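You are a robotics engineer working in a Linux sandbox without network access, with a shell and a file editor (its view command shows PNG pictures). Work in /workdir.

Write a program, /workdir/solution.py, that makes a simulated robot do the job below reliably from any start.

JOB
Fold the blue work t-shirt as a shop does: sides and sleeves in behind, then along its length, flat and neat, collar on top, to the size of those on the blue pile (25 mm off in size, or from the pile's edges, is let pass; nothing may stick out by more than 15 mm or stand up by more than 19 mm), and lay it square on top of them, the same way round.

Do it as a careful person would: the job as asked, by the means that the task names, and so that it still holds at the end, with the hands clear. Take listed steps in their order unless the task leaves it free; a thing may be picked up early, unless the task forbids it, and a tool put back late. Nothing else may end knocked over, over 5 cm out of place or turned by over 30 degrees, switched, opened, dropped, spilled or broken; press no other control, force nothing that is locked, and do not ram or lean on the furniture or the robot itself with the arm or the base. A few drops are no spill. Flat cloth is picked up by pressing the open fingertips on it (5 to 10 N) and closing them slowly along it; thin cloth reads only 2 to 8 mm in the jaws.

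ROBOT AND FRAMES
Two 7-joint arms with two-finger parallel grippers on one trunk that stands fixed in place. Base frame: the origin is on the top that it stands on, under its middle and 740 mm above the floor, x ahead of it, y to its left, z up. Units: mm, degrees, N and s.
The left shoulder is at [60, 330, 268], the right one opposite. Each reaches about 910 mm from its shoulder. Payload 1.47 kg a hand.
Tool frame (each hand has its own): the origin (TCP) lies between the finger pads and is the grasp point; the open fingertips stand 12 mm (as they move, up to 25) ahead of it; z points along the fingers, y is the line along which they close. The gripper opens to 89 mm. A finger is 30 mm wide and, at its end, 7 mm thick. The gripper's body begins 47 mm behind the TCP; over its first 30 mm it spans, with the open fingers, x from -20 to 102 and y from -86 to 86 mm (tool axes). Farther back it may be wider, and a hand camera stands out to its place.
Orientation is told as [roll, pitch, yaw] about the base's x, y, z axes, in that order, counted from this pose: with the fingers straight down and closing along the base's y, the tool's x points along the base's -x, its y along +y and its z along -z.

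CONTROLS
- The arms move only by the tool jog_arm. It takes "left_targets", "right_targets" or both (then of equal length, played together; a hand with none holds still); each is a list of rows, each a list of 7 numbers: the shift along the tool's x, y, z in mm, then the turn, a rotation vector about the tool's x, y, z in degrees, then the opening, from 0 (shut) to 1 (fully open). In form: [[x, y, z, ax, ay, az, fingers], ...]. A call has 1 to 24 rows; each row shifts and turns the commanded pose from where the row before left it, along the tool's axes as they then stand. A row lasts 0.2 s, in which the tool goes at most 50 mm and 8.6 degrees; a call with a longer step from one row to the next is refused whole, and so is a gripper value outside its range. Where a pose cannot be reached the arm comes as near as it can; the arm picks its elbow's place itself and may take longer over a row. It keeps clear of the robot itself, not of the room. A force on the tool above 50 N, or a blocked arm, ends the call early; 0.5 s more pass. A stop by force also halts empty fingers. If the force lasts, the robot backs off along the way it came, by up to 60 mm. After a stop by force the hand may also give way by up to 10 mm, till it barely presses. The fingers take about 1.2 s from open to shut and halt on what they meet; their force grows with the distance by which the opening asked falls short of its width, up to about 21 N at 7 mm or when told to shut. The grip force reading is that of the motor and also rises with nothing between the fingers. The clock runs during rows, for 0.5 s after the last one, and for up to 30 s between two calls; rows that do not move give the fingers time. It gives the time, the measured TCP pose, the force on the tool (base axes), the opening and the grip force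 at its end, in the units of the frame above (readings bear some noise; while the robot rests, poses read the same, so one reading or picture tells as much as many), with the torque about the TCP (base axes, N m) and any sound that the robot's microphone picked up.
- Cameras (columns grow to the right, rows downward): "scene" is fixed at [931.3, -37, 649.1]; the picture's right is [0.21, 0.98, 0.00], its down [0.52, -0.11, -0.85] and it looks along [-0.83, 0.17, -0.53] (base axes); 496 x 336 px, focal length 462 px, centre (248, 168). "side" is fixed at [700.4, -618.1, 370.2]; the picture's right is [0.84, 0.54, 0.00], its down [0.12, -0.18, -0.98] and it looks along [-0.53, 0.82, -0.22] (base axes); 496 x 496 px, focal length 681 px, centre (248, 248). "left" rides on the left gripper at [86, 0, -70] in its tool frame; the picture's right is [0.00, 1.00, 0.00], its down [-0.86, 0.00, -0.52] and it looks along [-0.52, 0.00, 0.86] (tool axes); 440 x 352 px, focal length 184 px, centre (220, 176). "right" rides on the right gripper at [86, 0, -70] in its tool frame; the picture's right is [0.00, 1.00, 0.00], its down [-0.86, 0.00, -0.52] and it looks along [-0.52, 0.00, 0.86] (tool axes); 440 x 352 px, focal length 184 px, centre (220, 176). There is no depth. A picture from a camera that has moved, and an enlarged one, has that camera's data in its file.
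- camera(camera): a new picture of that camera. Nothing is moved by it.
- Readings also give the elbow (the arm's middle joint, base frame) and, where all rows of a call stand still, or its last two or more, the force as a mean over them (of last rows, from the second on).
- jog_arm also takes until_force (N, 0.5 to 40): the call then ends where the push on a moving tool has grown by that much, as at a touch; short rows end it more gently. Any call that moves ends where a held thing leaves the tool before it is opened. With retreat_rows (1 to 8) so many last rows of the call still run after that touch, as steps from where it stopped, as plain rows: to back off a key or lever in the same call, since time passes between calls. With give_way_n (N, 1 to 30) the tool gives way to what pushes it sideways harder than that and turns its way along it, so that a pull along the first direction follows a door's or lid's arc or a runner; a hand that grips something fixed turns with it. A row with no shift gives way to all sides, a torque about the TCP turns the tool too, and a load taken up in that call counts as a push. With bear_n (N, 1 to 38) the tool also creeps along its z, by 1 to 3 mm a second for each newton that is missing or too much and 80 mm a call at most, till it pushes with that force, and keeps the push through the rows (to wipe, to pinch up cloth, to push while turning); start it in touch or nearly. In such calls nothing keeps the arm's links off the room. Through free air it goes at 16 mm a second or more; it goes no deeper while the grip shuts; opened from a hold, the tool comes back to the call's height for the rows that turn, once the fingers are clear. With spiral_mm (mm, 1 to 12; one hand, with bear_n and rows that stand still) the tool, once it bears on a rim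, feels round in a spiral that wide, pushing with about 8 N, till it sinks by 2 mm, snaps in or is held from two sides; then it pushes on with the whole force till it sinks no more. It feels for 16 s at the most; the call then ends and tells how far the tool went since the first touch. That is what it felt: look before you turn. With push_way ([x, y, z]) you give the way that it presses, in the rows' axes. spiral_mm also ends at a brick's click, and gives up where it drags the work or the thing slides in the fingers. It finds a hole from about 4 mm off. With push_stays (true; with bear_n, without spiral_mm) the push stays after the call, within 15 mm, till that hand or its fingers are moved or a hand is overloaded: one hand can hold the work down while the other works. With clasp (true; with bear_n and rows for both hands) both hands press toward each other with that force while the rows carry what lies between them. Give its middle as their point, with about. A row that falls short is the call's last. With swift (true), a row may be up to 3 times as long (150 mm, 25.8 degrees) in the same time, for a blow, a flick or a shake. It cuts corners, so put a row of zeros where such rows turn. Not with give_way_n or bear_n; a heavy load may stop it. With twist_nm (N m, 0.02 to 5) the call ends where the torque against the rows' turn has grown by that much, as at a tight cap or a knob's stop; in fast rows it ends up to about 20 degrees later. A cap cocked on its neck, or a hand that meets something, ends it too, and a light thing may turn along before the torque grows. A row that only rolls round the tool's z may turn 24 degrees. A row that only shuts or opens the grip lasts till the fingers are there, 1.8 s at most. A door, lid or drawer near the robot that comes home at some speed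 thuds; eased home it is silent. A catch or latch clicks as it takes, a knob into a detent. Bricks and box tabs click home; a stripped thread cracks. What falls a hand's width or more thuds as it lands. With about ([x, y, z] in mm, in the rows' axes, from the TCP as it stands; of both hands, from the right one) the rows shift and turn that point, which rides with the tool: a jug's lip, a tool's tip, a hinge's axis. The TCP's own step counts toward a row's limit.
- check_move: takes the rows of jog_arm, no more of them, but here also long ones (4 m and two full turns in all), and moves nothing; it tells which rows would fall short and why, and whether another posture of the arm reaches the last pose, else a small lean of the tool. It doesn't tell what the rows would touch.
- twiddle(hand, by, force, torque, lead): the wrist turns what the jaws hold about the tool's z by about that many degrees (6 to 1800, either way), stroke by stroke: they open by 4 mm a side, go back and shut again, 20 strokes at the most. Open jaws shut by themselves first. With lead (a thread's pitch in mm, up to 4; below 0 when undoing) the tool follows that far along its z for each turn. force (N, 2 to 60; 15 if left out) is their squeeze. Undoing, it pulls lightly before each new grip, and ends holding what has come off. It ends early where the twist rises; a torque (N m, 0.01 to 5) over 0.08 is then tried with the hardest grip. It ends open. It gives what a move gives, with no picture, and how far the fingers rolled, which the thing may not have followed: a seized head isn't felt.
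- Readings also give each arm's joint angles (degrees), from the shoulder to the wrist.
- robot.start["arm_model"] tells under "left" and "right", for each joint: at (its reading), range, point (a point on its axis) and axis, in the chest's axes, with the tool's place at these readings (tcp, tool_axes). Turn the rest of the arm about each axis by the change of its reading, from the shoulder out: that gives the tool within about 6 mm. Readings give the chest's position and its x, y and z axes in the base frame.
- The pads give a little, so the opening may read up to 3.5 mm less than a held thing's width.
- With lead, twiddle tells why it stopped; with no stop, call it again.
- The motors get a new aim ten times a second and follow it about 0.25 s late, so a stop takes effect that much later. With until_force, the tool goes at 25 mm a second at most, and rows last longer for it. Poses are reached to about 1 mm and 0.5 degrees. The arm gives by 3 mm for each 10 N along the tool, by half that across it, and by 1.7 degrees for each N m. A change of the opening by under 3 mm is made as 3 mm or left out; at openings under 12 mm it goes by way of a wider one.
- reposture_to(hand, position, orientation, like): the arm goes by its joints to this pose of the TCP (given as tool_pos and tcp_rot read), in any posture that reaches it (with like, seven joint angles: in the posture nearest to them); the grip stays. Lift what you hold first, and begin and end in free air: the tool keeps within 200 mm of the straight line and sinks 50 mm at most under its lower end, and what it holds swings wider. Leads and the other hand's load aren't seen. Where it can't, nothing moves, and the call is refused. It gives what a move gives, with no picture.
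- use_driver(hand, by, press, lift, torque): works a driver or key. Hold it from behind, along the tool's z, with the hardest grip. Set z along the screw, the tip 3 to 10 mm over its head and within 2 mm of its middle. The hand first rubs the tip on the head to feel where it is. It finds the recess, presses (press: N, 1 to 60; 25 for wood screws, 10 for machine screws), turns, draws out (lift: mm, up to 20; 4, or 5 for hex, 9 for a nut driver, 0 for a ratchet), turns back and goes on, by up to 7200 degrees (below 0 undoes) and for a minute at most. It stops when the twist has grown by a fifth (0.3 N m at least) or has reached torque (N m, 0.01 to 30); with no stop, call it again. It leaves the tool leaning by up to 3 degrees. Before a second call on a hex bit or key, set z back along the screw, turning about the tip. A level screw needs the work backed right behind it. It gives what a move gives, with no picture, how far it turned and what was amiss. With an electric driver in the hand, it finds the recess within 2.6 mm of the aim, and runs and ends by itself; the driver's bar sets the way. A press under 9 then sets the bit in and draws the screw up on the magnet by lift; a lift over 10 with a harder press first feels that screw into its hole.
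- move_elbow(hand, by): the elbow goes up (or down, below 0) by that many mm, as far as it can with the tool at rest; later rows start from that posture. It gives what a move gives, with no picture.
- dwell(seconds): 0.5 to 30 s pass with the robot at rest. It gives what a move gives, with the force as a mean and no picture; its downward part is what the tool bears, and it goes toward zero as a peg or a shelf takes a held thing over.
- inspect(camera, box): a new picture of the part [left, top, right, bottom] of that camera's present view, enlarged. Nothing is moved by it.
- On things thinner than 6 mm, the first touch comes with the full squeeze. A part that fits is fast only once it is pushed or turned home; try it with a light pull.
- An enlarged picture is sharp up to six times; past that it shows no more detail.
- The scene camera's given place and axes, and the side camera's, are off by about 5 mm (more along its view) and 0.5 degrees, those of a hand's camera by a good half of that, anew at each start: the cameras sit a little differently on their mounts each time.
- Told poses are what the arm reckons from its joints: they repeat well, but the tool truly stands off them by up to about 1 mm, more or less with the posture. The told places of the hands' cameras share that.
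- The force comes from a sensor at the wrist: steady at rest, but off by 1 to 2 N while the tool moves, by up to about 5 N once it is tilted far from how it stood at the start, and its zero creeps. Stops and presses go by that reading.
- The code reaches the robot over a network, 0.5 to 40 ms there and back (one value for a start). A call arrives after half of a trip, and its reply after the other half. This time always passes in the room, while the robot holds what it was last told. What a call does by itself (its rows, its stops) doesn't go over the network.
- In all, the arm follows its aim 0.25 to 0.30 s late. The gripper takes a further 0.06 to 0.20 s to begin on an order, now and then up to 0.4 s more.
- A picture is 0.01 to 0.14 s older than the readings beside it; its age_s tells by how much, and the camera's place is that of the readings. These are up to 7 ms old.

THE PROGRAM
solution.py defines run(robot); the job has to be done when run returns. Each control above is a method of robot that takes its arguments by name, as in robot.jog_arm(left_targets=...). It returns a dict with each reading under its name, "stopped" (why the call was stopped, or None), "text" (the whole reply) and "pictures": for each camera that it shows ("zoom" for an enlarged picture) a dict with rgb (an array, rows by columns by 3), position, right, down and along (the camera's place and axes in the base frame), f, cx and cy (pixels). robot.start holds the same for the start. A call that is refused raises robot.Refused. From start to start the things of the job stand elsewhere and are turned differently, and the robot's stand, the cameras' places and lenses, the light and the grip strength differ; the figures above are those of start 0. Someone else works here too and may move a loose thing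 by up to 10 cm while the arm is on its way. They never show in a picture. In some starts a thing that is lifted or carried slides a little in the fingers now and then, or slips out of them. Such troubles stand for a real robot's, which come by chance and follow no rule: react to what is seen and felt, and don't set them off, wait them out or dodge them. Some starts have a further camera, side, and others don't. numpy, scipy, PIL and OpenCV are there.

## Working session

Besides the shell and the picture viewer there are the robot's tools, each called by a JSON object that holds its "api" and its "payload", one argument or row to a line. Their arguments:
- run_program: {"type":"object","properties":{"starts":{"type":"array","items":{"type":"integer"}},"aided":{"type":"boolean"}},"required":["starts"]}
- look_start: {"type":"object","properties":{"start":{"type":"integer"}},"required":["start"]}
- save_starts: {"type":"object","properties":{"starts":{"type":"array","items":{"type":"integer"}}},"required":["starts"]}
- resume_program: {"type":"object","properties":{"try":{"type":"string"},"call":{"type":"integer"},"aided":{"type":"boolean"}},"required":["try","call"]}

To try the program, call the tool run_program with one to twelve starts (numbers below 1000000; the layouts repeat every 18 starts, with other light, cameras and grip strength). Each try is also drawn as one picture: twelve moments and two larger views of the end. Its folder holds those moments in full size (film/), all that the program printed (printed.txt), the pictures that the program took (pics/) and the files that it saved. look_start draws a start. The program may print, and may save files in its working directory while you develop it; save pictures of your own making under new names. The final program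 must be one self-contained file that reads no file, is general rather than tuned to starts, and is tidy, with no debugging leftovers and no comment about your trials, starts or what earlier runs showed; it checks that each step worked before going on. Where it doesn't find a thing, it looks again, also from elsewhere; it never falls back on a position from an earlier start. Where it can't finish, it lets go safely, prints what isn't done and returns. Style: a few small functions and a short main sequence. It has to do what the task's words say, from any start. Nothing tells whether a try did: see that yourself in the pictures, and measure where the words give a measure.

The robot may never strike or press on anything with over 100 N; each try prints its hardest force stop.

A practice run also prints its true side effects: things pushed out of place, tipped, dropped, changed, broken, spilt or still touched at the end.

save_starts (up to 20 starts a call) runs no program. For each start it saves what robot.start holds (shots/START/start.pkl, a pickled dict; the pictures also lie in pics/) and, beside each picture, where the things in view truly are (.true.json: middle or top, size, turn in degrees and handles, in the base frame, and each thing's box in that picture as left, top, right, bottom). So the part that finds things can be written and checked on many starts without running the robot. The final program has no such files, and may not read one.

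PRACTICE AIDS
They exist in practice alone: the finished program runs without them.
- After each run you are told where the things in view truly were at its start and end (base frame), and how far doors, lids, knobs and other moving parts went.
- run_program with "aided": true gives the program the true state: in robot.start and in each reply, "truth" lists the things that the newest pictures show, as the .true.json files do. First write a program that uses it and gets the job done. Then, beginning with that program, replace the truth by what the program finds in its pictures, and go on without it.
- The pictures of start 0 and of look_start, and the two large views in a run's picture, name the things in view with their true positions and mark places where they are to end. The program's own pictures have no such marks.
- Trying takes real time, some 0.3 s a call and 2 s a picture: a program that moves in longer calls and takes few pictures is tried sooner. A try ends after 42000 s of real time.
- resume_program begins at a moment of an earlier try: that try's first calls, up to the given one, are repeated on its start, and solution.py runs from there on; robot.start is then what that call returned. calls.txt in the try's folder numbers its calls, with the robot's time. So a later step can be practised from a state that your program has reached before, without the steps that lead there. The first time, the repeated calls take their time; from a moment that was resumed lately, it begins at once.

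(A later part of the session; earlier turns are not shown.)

```bash
cd /workdir/dev; ls; ls src; cat mk.sh; cat src/var.py; cat src/wrap.py; wc -l src/*.py ../solution.py
```

```text
conv18.py
corners.py
e1.py
e2.py
e3.py
fake.py
fake2.py
fin.py
fitctl.py
hm.py
keys.py
lc.py
lg.sh
lib.py
m_left.png
m_right.png
m_scene.png
mk.sh
mont.py
o.png
o1.png
o2.png
o3.png
reach.py
scan.py
show.sh
src
st.py
t1.py
t2.py
tv.py
v.py
core.py
core_old.py
dev.py
exp1.py
expD.py
expE.py
main.py
main_facedown.py
main_faceup.py
probe.py
see.py
var.py
wrap.py
wrap_facedown.py
wrap_faceup.py
#!/bin/bash
cd /workdir/dev; cat "$@" > ../solution.py; python3 -m py_compile ../solution.py && wc -l ../solution.py; rm -rf ../__pycache__
SNAP=['lay_on_pile']; VAR={}


# ---------------------------------------------------------------- development logging
import time as _time, pickle as _pickle
def UV(p): return (BENCH.T@np.array([*p[:3]] if len(p)>2 else [*p,0],float))
def _work(rep):
    w=[x for x in rep.get('truth') or [] if 'work' in x['name']]
    return w[0] if w else None
_A=Arms
class Arms(_A):
    tag=''
    def __init__(s,robot):
        if 'arm_model' not in robot.start: print('no arm model')
        super().__init__(robot); s.t0=_time.time(); s.n=0; s.real=type(robot).__name__!='Fake'
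        s.opening={h:(0. if s.state[h+'_gripper_width']<11 else min(1,s.state[h+'_gripper_width']/88.9)) for h in HANDS}
        globals()['_arms']=s
    def log(s,*a):
        if s.real:
            with open('log.txt','a') as f: print(*a,file=f)
        elif s.robot.verbose: print('   #',*a) if not str(a[0])[:1].isdigit() and 'pic' not in str(a[0]) else None
    def call(s,control,**kw):
        try: r=super().call(control,**kw)
        except s.robot.Refused as e:
            s.log('REFUSED',control,str(e)[:300]); raise
        s.n+=1
        if control in('camera','inspect'):
            w=_work(r); f=[x for x in r.get('truth') or [] if 'folded' in x['name']]
            s.log('   pic',s.n,kw['camera'],*( [[UV(c).round().astype(int).tolist() for c in w['own_corners']+[w['neck']]],'top',w['top_z']] if w else []),*[f"pile{UV(x['centre']).round().astype(int).tolist()}/{x['yaw']-45:.0f}" for x in f])
        else:
            l=s.state
            s.log(f"{s.n} {s.tag} t{l['time']} r{_time.time()-s.t0:.0f}",*[f"|{h[0]} {s.tips(h).round().astype(int).tolist()} F{UV(l[h+'_wrist_force']).round(1).tolist()} w{l[h+'_gripper_width']} q{np.round(l[h+'_joint angles']).astype(int).tolist()}" for h in HANDS], r.get('stopped') or '', r.get('text','')[r.get('text','').find('short')-80:][:200].replace('\n',' ') if 'short' in r.get('text','') else '')
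        return r
def _tagged(name):
    f=globals()[name]
    def g(arms,*a,**k):
        old=arms.tag; arms.tag=name
        if not arms.real: arms.robot.tag=name; arms.robot.before(name,*a)
        try: r=f(arms,*a,**k)
        except Trouble as t: arms.log('TROUBLE',name,t); raise
        if not arms.real: arms.robot.after(name,*a); arms.robot.tag=old
        arms.tag=old
        if name=='find_pile':
            arms.log('PILE',r.origin.round(1),round(r.way-90,1),round(r.width),round(r.length))
            if not a or a[0] is None: _vary(arms,r); arms.home=r
        if name=='push_pile': arms.log('PUSH',np.round(a[1:]))
        if name in STEREO:
            arms.reposture('left',tips_at((750,-100),250,facing(-20)))
            stereo(arms,np.array([250.,-200]),0,0,name[5:9],'right',[((u,v),100 if u<200 else 70) for u,v in ((-20,-150),(0,-280),(140,-290),(130,-140),(280,-130),(290,-280),(440,-270),(430,-120),(540,-190))])
        return r
    globals()[name]=g
for _n in 'find_pile find_shirt spread fold_wall_side fold_front_side push_pile lay_on_pile let_go'.split(): _tagged(_n)
STEREO=['fold_wall_side','fold_front_side']
_carry=carry
def carry(arms,stations,step=48):
    try: _carry(arms,stations,step)
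    finally:
        if arms.tag in SNAP: snap(arms)
_shots=[]
def stereo(arms,centre,rot,base,tag,hand,views):
    Z=[]; old=arms.tag; arms.tag='stereo'
    if not arms.real: arms.robot.tag='stereo'
    for i,(c,yaw) in enumerate(views):
        axes=facing(yaw,31*unit(yaw))
        pose=(np.array([*(c-45*unit(yaw)),base+310])-axes@CAMERA,axes,1)
        if i==0: arms.reposture(hand,pose); arms.move(**{hand:[pose]})
        else: arms.move(**{hand:[pose]})
        if arms.real:
            r=arms.call('inspect',camera=hand,box=[60,10,380,266]); Z.append({k:np.array(v) for k,v in r['pictures']['zoom'].items()})
    if arms.real:
        w=_work(r); f=[x for x in r.get('truth') or [] if 'folded' in x['name']]
        if f and base>0: centre,rot=UV(f[0]['centre'])[:2],f[0]['yaw']-45
        _shots.append(dict(tag=tag,centre=centre,rot=rot,base=base,Z=Z,work=w)); _pickle.dump(_shots,open('stereo.pkl','wb'))
    arms.tag=old
def snap(arms):
    if arms.real:
        for c in ('scene','side'):
            try: arms.call('camera',camera=c)
            except arms.robot.Refused: pass
_check=check_result
def check_result(arms,pile):
    arms.tag='check'
    if not arms.real: arms.robot.tag='check'
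    try: return _check(arms,pile)
    finally: stereo(arms,pile.origin,pile.way-90,39,'end','left',[(pile.at(a,c),-60) for a,c in ((130,70),(130,-70),(10,-70),(10,70),(-100,70),(-100,-70))])
_LAY={0:(699,-64,0),1:(771,-83,9),2:(785,-115,2),3:(797,-101,2),4:(713,-97,3),5:(784,-33,-9),6:(794,-86,18),7:(785,-112,-6),8:(783,-107,-1),9:(801,-135,5),10:(776,-104,-9),11:(769,-88,-6),12:(784,-108,-12),13:(794,-46,-2),14:(776,-94,2),15:(776,-54,1),16:(690,-65,16),17:(769,-37,0)}
def _vary(arms,pile):
    d={k:np.linalg.norm([*(pile.origin-p[:2]),3*(pile.way-90-p[2])]) for k,p in _LAY.items()}; k=min(d,key=d.get)
    if d[k]>12: k=12
    V.update(VAR.get(k,{})); arms.log('LAYOUT',k,V)
SNAP=[]; VAR={}

_drape=drape
def drape(pile,span):
    S=_drape(pile,span); _arms.log('DRAPE span',round(span),[(round(np.degrees(np.arccos(-s['right'][1][2,2]))),round(overreach('right',s['right']))) for s in S]); return S
   157 src/core.py
   157 src/core_old.py
    62 src/dev.py
   164 src/exp1.py
    58 src/expD.py
    46 src/expE.py
   624 src/main.py
   659 src/main_facedown.py
   593 src/main_faceup.py
    31 src/probe.py
    38 src/see.py
     1 src/var.py
    94 src/wrap.py
    98 src/wrap_facedown.py
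    92 src/wrap_faceup.py
   719 ../solution.py
  3593 total
```

```bash
cd /workdir/dev; cat src/main.py
```

```text
"""Folds the blue t-shirt as a shop does and lays it on the blue pile.

The shirt is drawn flat over the bench's front edge, face up. Each side is lifted along its fold line and laid
down on its own sleeve. The strip is then lifted across its middle and draped onto the pile, collar on top.
All places are in bench coordinates: u along the bench, v toward the wall, z up from its top.
"""
import cv2
import numpy as np
from scipy import ndimage
from scipy.spatial.transform import Rotation

HANDS = ('left', 'right')
BENCH = Rotation.from_euler('z', 45, degrees=True).as_matrix()   # the bench's axes in the base frame
DOWN = np.diag([-1., 1., -1.])
BASE = {'left': np.array([276., 191.]), 'right': np.array([-191., -276.])}
PLACES = np.dstack(np.meshgrid(np.arange(-200., 1060, 2), np.arange(-354., 260, 2)))   # the top, every 2 mm
CAMERA = np.array([86., 0., -70.])   # a hand's camera in its tool frame
TIP = 25          # how far the shut fingertips stand ahead of the TCP
PILE_TOP = 39
AXIS = 5          # the way that the shirt points while its sides are folded
SIDE = 240        # from the shirt's middle to its side seams
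SLEEVE = 345      # and to its sleeves' ends
V = dict(tension=24, last=4, half=(132, 132), over=(70, 70), share=0.5, margin=10, low=22, lean=20, hem_top=0.45, wall=-62, drag_step=48,
         near=70, far=60, direct=1, pinch_lean=48, kink=5, open=0.6, force=8, hang=5, longer=12, roll=0, step=36, start=150, bias=0,
         turn=12, end=24, end_z=17)


class Trouble(Exception):
    """A step did not work."""


# ---------------------------------------------------------------- geometry

def unit(degrees):
    return np.array([np.cos(np.radians(degrees)), np.sin(np.radians(degrees))])


def heading(way):
    return np.degrees(np.arctan2(way[1], way[0]))


def wrap(degrees):
    return (degrees + 180) % 360 - 180


def facing(yaw, lean=(0, 0)):
    """Tool axes: fingers down with the camera toward yaw, then leant by so many degrees toward u and v."""
    tilt = Rotation.from_rotvec([lean[1], -lean[0], 0], degrees=True)
    return (tilt * Rotation.from_euler('z', yaw + 180, degrees=True)).as_matrix() @ DOWN


def tips_at(place, height, axes, opening=None):
    """The pose that has the fingertips at a place and height."""
    return np.array([*place, height], float) - TIP * axes[:, 2], axes, opening


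def overreach(hand, pose):
    """By how much a pose lies beyond the stretched arm."""
    fingers = pose[1][:, 2]
    wrist = pose[0] - 269 * fingers - [*BASE[hand], 268]
    along = wrist @ fingers
    return np.hypot(along, np.linalg.norm(wrist - along * fingers) - 76) - 625


def reaching(hand, place, height, yaw, lean):
    """The pose that has the fingertips at a place and height, leant outward by as much more as the arm needs."""
    for more in range(0, 47, 2):
        pose = tips_at(place, height, facing(yaw, lean + more * unit(heading(place - BASE[hand]))))
        if overreach(hand, pose) < -20:
            break
    return pose


def back_lean(hand, place, way):
    """The lean against `way` that keeps a wrist off its own shoulder, with the fingertips at a place."""
    for lean in range(4, 26):
        if np.linalg.norm(place + (269 + TIP) * unit(lean)[1] * unit(way) - BASE[hand]) > 220:
            break
    return -lean * unit(way)


# ---------------------------------------------------------------- the arms

class Chain:
    """One arm's kinematics."""

    def __init__(self, start, hand):
        model, chest = start['arm_model'][hand], np.array(start['chest position'])
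        self.at = np.array(model['at'])
        self.points = (model['point'] + chest) @ BENCH
        self.axes = np.array(model['axis']) @ BENCH
        self.tcp = (model['tcp'] + chest) @ BENCH
        self.tool = BENCH.T @ np.array(model['tool_axes']).T

    def forward(self, angles):
        """The tool's position and axes, and each joint's point and axis."""
        turn, shift, points, axes = np.eye(3), np.zeros(3), [], []
        for point, axis, angle in zip(self.points, self.axes, np.radians(angles - self.at)):
            points.append(turn @ point + shift)
            axes.append(turn @ axis)
            turn = turn @ cv2.Rodrigues(axis * angle)[0]
            shift = points[-1] - turn @ point
        return turn @ self.tcp + shift, turn @ self.tool, np.array(points), np.array(axes)

    def solve(self, position, tool, angles):
        """Joint angles for a pose, with the third joint left as given."""
        angles, free = np.array(angles, float), np.arange(7) != 2
        for _ in range(80):
            at, turn, points, axes = self.forward(angles)
            error = np.r_[(position - at) / 250, cv2.Rodrigues(tool @ turn.T)[0].ravel()]
            jacobian = np.vstack([np.cross(axes, at - points).T / 250, axes.T]) * free
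            change = np.degrees(jacobian.T @ np.linalg.solve(jacobian @ jacobian.T + 0.002 * np.eye(6), error))
            angles += change / max(1, np.abs(change).max() / 15)
            if np.abs(change).max() < 0.05:
                break
        return angles


class Arms:
    """The robot's controls in bench coordinates. A pose is (position, axes, opening); None keeps a part."""

    def __init__(self, robot):
        self.robot = robot
        self.state = robot.start
        self.opening = {hand: 1. for hand in HANDS}
        self.chain = {hand: Chain(robot.start, hand) for hand in HANDS}

    def call(self, control, **arguments):
        reply = getattr(self.robot, control)(**arguments)
        if 'left_tool_pos' in reply:
            self.state = reply
        return reply

    def pose(self, hand):
        turn = Rotation.from_euler('xyz', self.state[hand + '_tcp_rot'], degrees=True).as_matrix()
        return BENCH.T @ self.state[hand + '_tool_pos'], BENCH.T @ turn @ DOWN, self.opening[hand]

    def tips(self, hand):
        position, axes, _ = self.pose(hand)
        return position + TIP * axes[:, 2]

    def holds(self, hand, thickness=1.5):
        return self.opening[hand] == 0 and self.state[hand + '_gripper_width'] > thickness

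    def rows(self, rows, **options):
        """Plays rows for one hand or both."""
        for first in range(0, len(next(iter(rows.values()))), 24):
            part = {hand: np.array(r[first:first + 24], float).tolist() for hand, r in rows.items()}
            reply = self.call('jog_arm', **{hand + '_targets': r for hand, r in part.items()}, **options)
            self.opening.update({hand: r[-1][6] for hand, r in part.items()})
            if reply['stopped']:
                raise Trouble(reply['stopped'])

    def move(self, step=48, **ways):
        """Takes the hands through their lists of poses together, in straight lines."""
        now = {hand: self.pose(hand) for hand in ways}
        rows = {hand: [] for hand in ways}
        for goals in zip(*ways.values()):
            legs, count = {}, 1
            for hand, goal in zip(ways, goals):
                goal = [old if new is None else new for old, new in zip(now[hand], goal)]
                turn = Rotation.from_matrix(now[hand][1].T @ goal[1]).as_rotvec(degrees=True)
                legs[hand] = now[hand], goal[0] - now[hand][0], turn, goal[2]
                count = max(count, np.linalg.norm(legs[hand][1]) / step, np.linalg.norm(turn) / 8.4)
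                now[hand] = goal
            count = int(np.ceil(count))
            for hand, ((_, axes, opening), shift, turn, final) in legs.items():
                for k in range(count):
                    axes_k = axes @ Rotation.from_rotvec(turn * k / count, degrees=True).as_matrix()
                    rows[hand].append([*(axes_k.T @ shift / count), *(turn / count),
                                       np.interp(k + 1, [0, count], [opening, final])])
        self.rows(rows)

    def set_fingers(self, hands, opening):
        self.rows({hand: [[0, 0, 0, 0, 0, 0, opening]] for hand in hands})

    def reposture(self, hand, pose, swivel=0):
        """Goes to a pose by the joints, ending with the elbow up and the wrist unwound."""
        position, axes = pose[:2]
        bearing = heading(position[:2] - BASE[hand])
        side = -1 if hand == 'left' else 1
        roll = wrap(bearing - heading(axes[:, 1]) - 90)
        guess = [side * (bearing + 45) - swivel, 0, swivel, 110, 0, 60, side * roll]
        try:
            reply = self.call('reposture_to', hand=hand, position=(BENCH @ position).tolist(),
                              orientation=Rotation.from_matrix(BENCH @ axes @ DOWN).as_euler('xyz', degrees=True).tolist(),
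                              like=self.chain[hand].solve(position, axes, guess).tolist())
        except self.robot.Refused:
            return self.move(**{hand: [(position, axes, None)]})
        if reply['stopped']:
            raise Trouble(reply['stopped'])

    def top_view(self, hand, level):
        """The colour that a hand's camera sees at each of PLACES, for what lies at that level; black out of view."""
        picture = self.call('camera', camera=hand)['pictures'][hand]
        rays = np.dstack([PLACES, np.full(PLACES.shape[:2], level)]) @ BENCH.T - picture['position']
        scale = picture['f'] / np.maximum(rays @ picture['along'], 1)
        column = picture['cx'] - 0.5 + scale * (rays @ picture['right'])
        row = picture['cy'] - 0.5 + scale * (rays @ picture['down'])
        above_fingers = picture['rgb'][:int(picture['cy']) + 32].astype(np.float32) + 1
        return cv2.remap(above_fingers, column.astype(np.float32), row.astype(np.float32), cv2.INTER_LINEAR)

    def look(self, hand, place, height, level):
        """A top view from right above a place."""
        yaw = {'left': -75, 'right': 100}[hand]
        axes = facing(yaw, 31 * unit(yaw))
        self.reposture(hand, (np.array([*place, height]) - axes @ CAMERA, axes))
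        return self.top_view(hand, level)


# ---------------------------------------------------------------- seeing

def is_blue(colours):
    red, blue = colours[..., 0], colours[..., 2]
    return blue - red > 0.16 * (blue + red + 40)


def largest(mask):
    """The largest patch of a mask, with its holes filled."""
    labels, _ = ndimage.label(ndimage.binary_opening(mask, iterations=2))
    return ndimage.binary_fill_holes(labels == 1 + np.argmax(np.bincount(labels.ravel(), minlength=2)[1:]))


class Shape:
    """A patch seen from above, measured from an origin: along `way`, toward its collar, and across, to the left."""

    def __init__(self, mask, origin=None, way=0):
        self.mask, self.points, self.origin, self.way = mask, PLACES[mask], origin, way

    def at(self, along, across):
        return self.origin + along * unit(self.way) + across * unit(self.way + 90)

    def local(self, places):
        return (places - self.origin) @ unit(self.way), (places - self.origin) @ unit(self.way + 90)

    @staticmethod
    def outermost(sign, values, others, lanes):
        found = [(sign * values[np.abs(others - lane) < 3]).max(initial=-np.inf) for lane in np.ravel(lanes)]
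        if not np.isfinite(found).all():
            raise Trouble('the cloth does not have the outline that it should')
        return sign * np.reshape(found, np.shape(lanes))

    def end(self, sign, across):
        """How far along it the collar end (1) or the other end (-1) lies."""
        return self.outermost(sign, *self.local(self.points), across)

    def side(self, sign, along):
        """How far across it the left (1) or the right (-1) edge lies."""
        return self.outermost(sign, *self.local(self.points)[::-1], along)

    def align(self, signs, first, last):
        """Turns `way` to run with a stretch of one edge or both."""
        along = np.linspace(first, last, 25)
        edges = [np.column_stack([along, self.side(sign, along)]).astype(np.float32) for sign in signs]
        self.way += np.mean([heading(cv2.fitLine(edge, cv2.DIST_HUBER, 2, 0.01, 0.001)[:2, 0]) for edge in edges])


class Pile(Shape):
    """The pile, measured from its middle. Once its size is known, the far side and the folded end place it."""

    def __init__(self, colours, known):
        super().__init__(largest(is_blue(colours) & (PLACES[..., 0] > 415)), way=90)
        if len(self.points) < 15000:
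            raise Trouble('the pile is not in view')
        self.origin = self.points[self.points[:, 0] > self.points[:, 0].max() - 260].mean(0)
        for _ in range(2):
            self.align([-1], -100, 80)
        far_way = self.way
        if known:
            self.way += known.flare
        else:
            self.align([-1, 1], -120, 80)
        self.flare = self.way - far_way
        lanes = np.linspace(-120, 80, 21)
        far = np.median(self.side(-1, lanes))
        fold = np.median(self.end(-1, far + np.arange(40, 200, 10)))
        collar = self.end(1, far + np.arange(20, 200, 4))
        self.width = known.width if known else np.median(self.side(1, lanes)) - far
        self.length = known.length if known else collar.max() - fold
        self.origin = self.at(fold + self.length / 2, far + self.width / 2)
        if not (240 < self.width < 310 and 310 < self.length < 390 and abs(collar.max() - fold - self.length) < 20):
            raise Trouble('the pile is not in view')
        if collar[0] > collar.max() - 8:
            raise Trouble("the pile's collars do not face the wall")

    def covers(self, places, margin):
        along, across = self.local(places)
        return (np.abs(along) < self.length / 2 + 30) & (across < self.width / 2 + margin) & (across > -self.width)


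def find_print(colours, mask):
    """The middle of the lettering on the chest and the way across it, if all of it shows."""
    letters = ndimage.binary_erosion(mask, iterations=6) & ~is_blue(colours)
    points = PLACES[largest(ndimage.binary_dilation(letters, iterations=6)) & letters]
    if len(points) > 40:
        across = heading(np.linalg.eigh(np.cov(points.T))[1][:, 1]) % 180
        first, last = np.percentile(points @ unit(across), [1, 99])
        if 120 < last - first < 200:
            return points.mean(0) + ((first + last) / 2 - points.mean(0) @ unit(across)) * unit(across), across - 90
    return None, 0


def find_pile(arms, known=None):
    for place in ((770, 60), (720, 0), (810, 110)):
        try:
            return Pile(arms.look('left', place, 500, PILE_TOP - 4), known)
        except Trouble as trouble:
            reason = trouble
    raise reason


def find_shirt(arms, pile, level=6):
    """The shirt on the bench, measured from the lettering on its chest, if that shows."""
    for shift in ((0, 0), (50, 25), (-30, -25)):
        collar_end = arms.look('left', np.add((560, 80), shift), 440, level)
        hem_end = arms.look('right', np.add((200, -295), shift), 440, level)
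        colours = np.where(PLACES[..., :1] > 310, collar_end, hem_end)
        mask = largest(is_blue(colours) & ~pile.covers(PLACES, 8))
        if mask.sum() > 15000:
            return Shape(mask, *find_print(colours, mask))
    raise Trouble('the shirt is not in view')
< truncated lines 322-338 >
...  return inside(sleeve, 60) + 6 * unit(way + 90), inside(hem, 42) + 3 * unit(way + 90), way


# ---------------------------------------------------------------- handling cloth

def approach(arms, spots, shirt, pile, swivels):
    """Brings the hands over their spots, given as (place, axes), and makes sure that the shirt still lies as seen."""
    for hand, (place, axes) in spots.items():
        arms.reposture(hand, tips_at(place, 120, axes), swivels[hand])
    for hand, (place, _) in spots.items():
        colours = arms.top_view(hand, 6)
        near = (np.linalg.norm(PLACES - place, axis=-1) < 90) & (colours.min(-1) >= 1) & ~pile.covers(PLACES, 20)
        if np.mean(is_blue(colours)[near] != shirt.mask[near]) > 0.2:
            raise Trouble('the shirt has been moved')


def pinch(arms, spots, opening=0.4, force=7, thickness=1.5):
    """Presses the open fingertips on the cloth and closes them along it."""
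    arms.move(step=30, **{hand: [tips_at(place, 60, axes, opening), tips_at(place, 5 + 15 * abs(axes[2, 0]), axes)]
                          for hand, (place, axes) in spots.items()})
    closing = [[0, 0, 0, 0, 0, 0, now] for now in np.linspace(opening, 0, round(opening * 10))]
    arms.rows({hand: closing for hand in spots}, bear_n=force)
    return all(arms.holds(hand, thickness) for hand in spots)


def span_held(arms):
    return np.linalg.norm(arms.tips('left') - arms.tips('right'))


def carry(arms, stations, step=48):
    """Takes the cloth through stations, each a pose for either hand."""
    arms.move(step, **{hand: [station[hand] for station in stations] for hand in HANDS})
    if not all(arms.holds(hand) for hand in HANDS):
        raise Trouble('the cloth slipped out of the fingers')


def release(arms, away=(0, 0), opening=0.3):
    """Opens the fingers and draws them off the cloth."""
    arms.set_fingers(HANDS, opening)
    drawn = {hand: arms.pose(hand)[0] - 35 * arms.pose(hand)[1][:, 2] for hand in HANDS}
    arms.move(**{hand: [(drawn[hand], None, None), (drawn[hand] + [*away, 60], None, None)] for hand in HANDS})


def abreast(right, way, span, height, left_axes, right_axes, rise=0):
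    """A station with the right fingertips at a place and the left ones a span from there."""
    return {'left': tips_at(right + span * unit(way), height + rise, left_axes),
            'right': tips_at(right, height, right_axes)}


def astride(right, height, way, span, lean, roll=0, kink=0, tilt=0):
    """A station with a fold running from the right fingertips to the left ones. The right hand leans along it."""
    line = Rotation.from_euler('ZYX', [way, -tilt, roll], degrees=True).as_matrix()
    left = np.array([*right, height]) + span * line[:, 0]
    swung = Rotation.from_euler('z', kink, degrees=True).as_matrix()
    poses = [tips_at(left[:2], left[2], line @ facing(0, (more, 0))) for more in range(0, 40, 2)]
    return {'left': next((pose for pose in poses if overreach('left', pose) < -10), poses[-1]),
            'right': tips_at(right, height, swung @ line @ facing(0, (lean, 0)))}


# ---------------------------------------------------------------- the steps

def push_pile(arms, pile, travel, turn=0):
    """Slides the pile sideways, toward the right arm or (below 0) away from it, and turns it by pushing off centre."""
    sign = np.sign(travel)
    along = np.clip(14400 * np.radians(turn) / travel, -100, 100)
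    turn = np.degrees(along * travel / 14400)

    def pusher(share, gap, height, lean):
        way = pile.way + share * turn
        middle = pile.origin + share * travel * unit(pile.way + 90 + share * turn / 2)
        inward = way + sign * 90
        place = middle + along * unit(way) - (pile.width / 2 + 22 + gap + max(-lean, 0) / 2) * unit(inward)
        return tips_at(place, height, facing(inward + 180, lean * unit(inward)), 0.7)
    lean = next((lean for lean in range(15, -40, -2) if overreach('left', pusher(0, 25, -3, lean)) < -5), -40)
    arms.reposture('left', pusher(0, 25, 130, lean))
    arms.move(step=30, left=[pusher(0, 25, 100, lean), pusher(0, 25, -3, lean)])
    arms.move(step=12, left=[pusher(share, 0, -3, lean) for share in (0, 0.5, 1)])
    arms.move(left=[pusher(1, 25, 10, lean), pusher(1, 25, 140, lean)])


def spread(arms, pile):
    """Hangs the shirt by a sleeve and a hem corner beyond the bench's edge and draws it in flat, face up."""
    heap = find_shirt(arms, pile)
    sleeve, hem, way = heap_corners(heap)
    crowded = np.clip(230 - np.linalg.norm(sleeve - BASE['right']), 0, 90) / 4
    spot = {'left': (sleeve, facing(way - 21, -crowded * unit(way - 21)))}
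    arms.reposture('right', tips_at((80, -480), 275, facing(0)))
    approach(arms, spot, heap, pile, {'left': 20})
    if not pinch(arms, spot):
        raise Trouble('the sleeve was not caught')
    arms.move(left=[tips_at(sleeve + 20, 100, facing(way - 36, -crowded * unit(way - 21))),
                    tips_at((max(sleeve[0], 0) + 200, min(sleeve[1] + 40, -110)), 200, facing(-75, (0, 10)))])
    arms.move(right=[tips_at(hem + (-40, -60), 140, facing(way + 44), 0.4)])
    if not any(pinch(arms, {'right': (hem + deeper * unit(way + 20), facing(way + 44))}) for deeper in (0, 10, 20)):
        raise Trouble('the hem corner was not caught')

    def station(right, way, span, height, left_yaw, right_yaw, out=0):
        right = np.array(right)
        return abreast(right, way, span, height, facing(left_yaw, (0, -out)),
                       facing(right_yaw, back_lean('right', right, 0) - (0, out)))
    carry(arms, [{'left': tips_at((400, -240), 355, facing(-77, (0, -15))),
                  'right': tips_at((80, -320), 275, facing(15, (0, -15)))},
                 station((25, -448), 0, 425, 430, -70, -20, 35)])
    arms.reposture('left', station((25, -448), 0, 535, 430, -66, -20, 35)['left'], 30)
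    carry(arms, [station((10, -403), 3, 535, 175, -62, -25, 15), station((-15, -283), 11, 535, 65, -52, 0),
                 station((-45, -173), 16, 535, 35, -35, 10),
                 abreast(np.array([-87, -67]), 18, 525, 12, facing(-15, (-17, 0)), facing(0, (-8, 0)))])
    release(arms, (20, -10))


def fold_side(arms, shirt, pile, sign, lines, ends):
    """Lifts a side along its fold line, so that it hangs down, and draws the line out with the side trailing beneath.

    `lines` tells how far across the shirt the line lies at the hem and at the shoulder, `ends` where these go.
    """
    hem = shirt.at(shirt.end(-1, lines[0] - 15 * sign) + 20, lines[0])
    shoulder = shirt.at(shirt.end(1, lines[1]) - 20, lines[1])
    span, way = np.linalg.norm(shoulder - hem), heading(shoulder - hem)
    spots = {'right': (hem, facing(way, back_lean('right', hem, way))), 'left': (shoulder, facing(way))}
    approach(arms, spots, shirt, pile, {'left': 25, 'right': 0})
    if not pinch(arms, spots):
        raise Trouble('the side was not caught')

    starts, ends = np.array([hem, shoulder]), ends(hem, shoulder)
    outward = unit(way + 90 * sign)
    sleeve = SLEEVE - sign * lines[1]
    flap = SIDE - sign * lines[0]
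    tops = np.array([flap + V['hem_top'] * (sleeve - flap), sleeve]) + 5

    def station(places, heights, tension, lean, ahead=0):
        right, way = places[0] + ahead * unit(heading(places[1] - places[0])), heading(places[1] - places[0])
        left = right + np.sqrt((span + tension) ** 2 - (heights[1] - heights[0]) ** 2) * unit(way)
        left_lean = -lean * outward + back_lean('left', left + 5 * lean * outward, way)
        right_lean = -(sign < 0) * lean * outward + back_lean('right', right + (sign < 0) * 5 * lean * outward, way)
        return {'left': tips_at(left, heights[1], facing(way, left_lean)),
                'right': tips_at(right, heights[0], facing(way - (sign > 0) * lean / 3, right_lean))}

    def slope(heights, lean, ahead):
        heights = np.array(heights, float)
        return station(starts + np.outer(V['margin'] - heights, outward), heights, V['tension'], lean, ahead)
    carry(arms, [station(starts - 25 * outward, (60, 60), V['tension'] / 2, 0, 5), slope(tops, 0, 10)])
    carry(arms, [slope((flap - 25, sleeve - 35), V['lean'] / 2, 10), slope((45, 50), V['lean'], 6),
                 station(0.4 * starts + 0.6 * ends, (V['low'],) * 2, V['tension'] * 0.7, V['lean']),
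                 station(ends, (7, 7), V['last'], V['lean'])], V['drag_step'])
    release(arms)


def open_shirt(arms, pile):
    shirt = find_shirt(arms, pile)
    if shirt.origin is None:
        raise Trouble('the shirt does not lie open')
    shirt.align([1], -380, -160)
    shirt.align([1], -420, -160)
    return shirt


def fold_wall_side(arms, pile):
    """The side is folded in farther than it is to stay, since folding the other one rolls part of it out again."""
    shirt = open_shirt(arms, pile)
    lines = np.array(V['half']) - V['share'] * np.array(V['over'])
    end = np.array([-85, V['wall']])
    fold_side(arms, shirt, pile, 1, lines, lambda hem, shoulder: np.array([end, end + 600 * unit(AXIS)]))


def fold_front_side(arms, pile):
    shirt = open_shirt(arms, pile)
    shirt.align([1], -420, 0)
    edge = np.median(shirt.side(1, np.linspace(-400, 0, 21)))
    lines = edge - 2 * np.array(V['half']) + V['share'] * np.array(V['over'])
    fold_side(arms, shirt, pile, -1, lines, lambda *ends: ends + np.outer(V['over'], unit(shirt.way - 90)))


def drape(pile, span):
    """Stations that unroll the hanging shirt from the pile's collar end to its folded end."""
    end, across = V['end'] - pile.length / 2, span / 2 + (V['far'] - V['near']) / 2 + V['bias']
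    path = ((V['start'], 355, 0), (V['start'] - 5, 296, 0), (20, 172, 0), (end + 75, 80, 0.4), (end + 28, 36, 0.8), (end, V['end_z'], 1))
    stations = []
    for along, height, share in path:
        right = pile.at(along, across)
        kink = np.clip(heading(right - BASE['right']) - pile.way + 90, -1, 1)
        choices = [(lean, 0) for lean in range(V['pinch_lean'], 69, 2)] + [(68, tilt) for tilt in range(1, 12)]
        options = [astride(right, PILE_TOP + height, pile.way - 90, span, lean, share * V['roll'], kink * min(lean - V['pinch_lean'], 8), tilt)
                   for lean, tilt in choices]
        stations.append(next((option for option in options if overreach('right', option['right']) < -2), options[-1]))
    return stations


def bring_pile(arms, pile):
    """Brings the pile as near to the right arm as the shirt lets it come, and turns its collars that way."""
    shirt = find_shirt(arms, pile)
    turn = max(V['turn'] + 90 - pile.way, 0)
    along, across = pile.local(shirt.points)
    gaps = across - pile.width / 2 - np.radians(turn) * along
    travel = gaps[np.abs(along) < pile.length / 2 + 20].min() - 15
    if travel > 10:
        push_pile(arms, pile, travel, turn)


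def lay_on_pile(arms, pile):
    """Lifts the strip across its middle, so that both halves hang down, and drapes it onto the pile."""
    shirt = find_shirt(arms, pile, 10)
    if shirt.origin is None:
        raise Trouble('the shirt does not lie open')
    for _ in range(2):
        shirt.align([1], -420, 0)
    fold = shirt.end(1, np.arange(-100, 100, 4)).max() - pile.length - V['longer']
    lanes = fold + np.linspace(-30, 30, 7)
    wall, front = np.median(shirt.side(1, lanes)), np.median(shirt.side(-1, lanes))
    span = wall - front - V['near'] - V['far']
    right, way, lean = shirt.at(fold, wall - V['near']), shirt.way - 90, V['pinch_lean']
    left = right + span * unit(way)
    arms.reposture('left', tips_at((540, -200), 200, facing(way)), 10)
    if V['direct']:
        spots = {'right': (right, facing(way + V['kink'], lean * unit(way + V['kink']))), 'left': (left, facing(way))}
    else:
        spots = {'right': (right, facing(way, 20 * unit(way))), 'left': (left, facing(way, -12 * unit(way)))}
    approach(arms, spots, shirt, pile, {'left': 25, 'right': 10})
    if not any(pinch(arms, spots, opening, V['force'], 5.5) for opening in (V['open'], V['open'] + 0.1)):
        print('not all layers were caught')
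    if not V['direct']:
        right, way = right + 30 * unit(way), way + 12
        carry(arms, [{'right': tips_at(right, 12, facing(way, 20 * unit(way))), 'left': tips_at(right + span * unit(way), 10, facing(way, -12 * unit(way)))}])
        arms.set_fingers(['right'], 0.26)
        arms.move(right=[astride(right, 3 + 15 * unit(lean)[1], way, span, lean)['right']])
        arms.set_fingers(['right'], 0)

    span += V['hang']
    first, *rest = drape(pile, span)
    carry(arms, [astride(right + (15, -5), 110, way + 10, span, lean), astride(right + (70, 0), 270, way + 32, span, lean),
                 astride((400, -130), 400, -10, span, lean)], 40)
    carry(arms, [astride((500, -40), 400, 5, span, lean + 4), first], 40)
    carry(arms, rest, V['step'])
    arms.set_fingers(HANDS, 0.3)
    back, aside = unit(pile.way + 180), unit(pile.way + 90)
    arms.move(**{hand: [(arms.pose(hand)[0] + [*(25 * back + 10 * aside), 12], None, None),
                        (arms.pose(hand)[0] + [*(35 * back + 40 * aside), 90], None, None)] for hand in HANDS})
    arms.move(right=[tips_at((350, -300), 220, facing(0, (40, 0)))])


# ---------------------------------------------------------------- the job

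def check_result(arms, pile):
    colours = arms.look('left', pile.at(160, 0), 500, PILE_TOP + 12)
    mask = largest(is_blue(colours) & pile.covers(PLACES, 120))
    along, across = pile.local(PLACES[mask])
    over = [along.max() - pile.length / 2, -along.min() - pile.length / 2, across.max() - pile.width / 2, -across.min() - pile.width / 2]
    print('over', np.round(over), find_print(colours, mask))


def let_go(arms):
    holding = [hand for hand in HANDS if arms.holds(hand)]
    if holding:
        arms.move(**{hand: [tips_at(np.clip(arms.tips(hand)[:2], (-60, -300), (900, -100)), 60, arms.pose(hand)[1])] for hand in holding})
    release(arms)


def attempt(step, arms, *arguments):
    for last in (False, True):
        try:
            return step(arms, *arguments)
        except Trouble as trouble:
            print(trouble)
            let_go(arms)
            if last or 'caught' not in str(trouble):
                raise


def run(robot):
    arms = Arms(robot)
    try:
        home = pile = find_pile(arms)
        crowding = pile.width / 2 + 5 - pile.local(np.array([[625, -280], [600, -40]]))[1].min()
        if crowding > 5:
            push_pile(arms, pile, -crowding - 10, max(V['turn'] + 90 - pile.way, 0))
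            pile = find_pile(arms, pile)
        attempt(spread, arms, pile)
        attempt(fold_wall_side, arms, pile)
        attempt(fold_front_side, arms, pile)
        bring_pile(arms, pile)
        pile = find_pile(arms, pile)
        lay_on_pile(arms, pile)
        check_result(arms, pile)
        travel = pile.local(home.origin)[1]
        if abs(travel) > 25:
            push_pile(arms, pile, travel, home.way - pile.way)
    except Trouble as trouble:
        print('Not done:', trouble)
```

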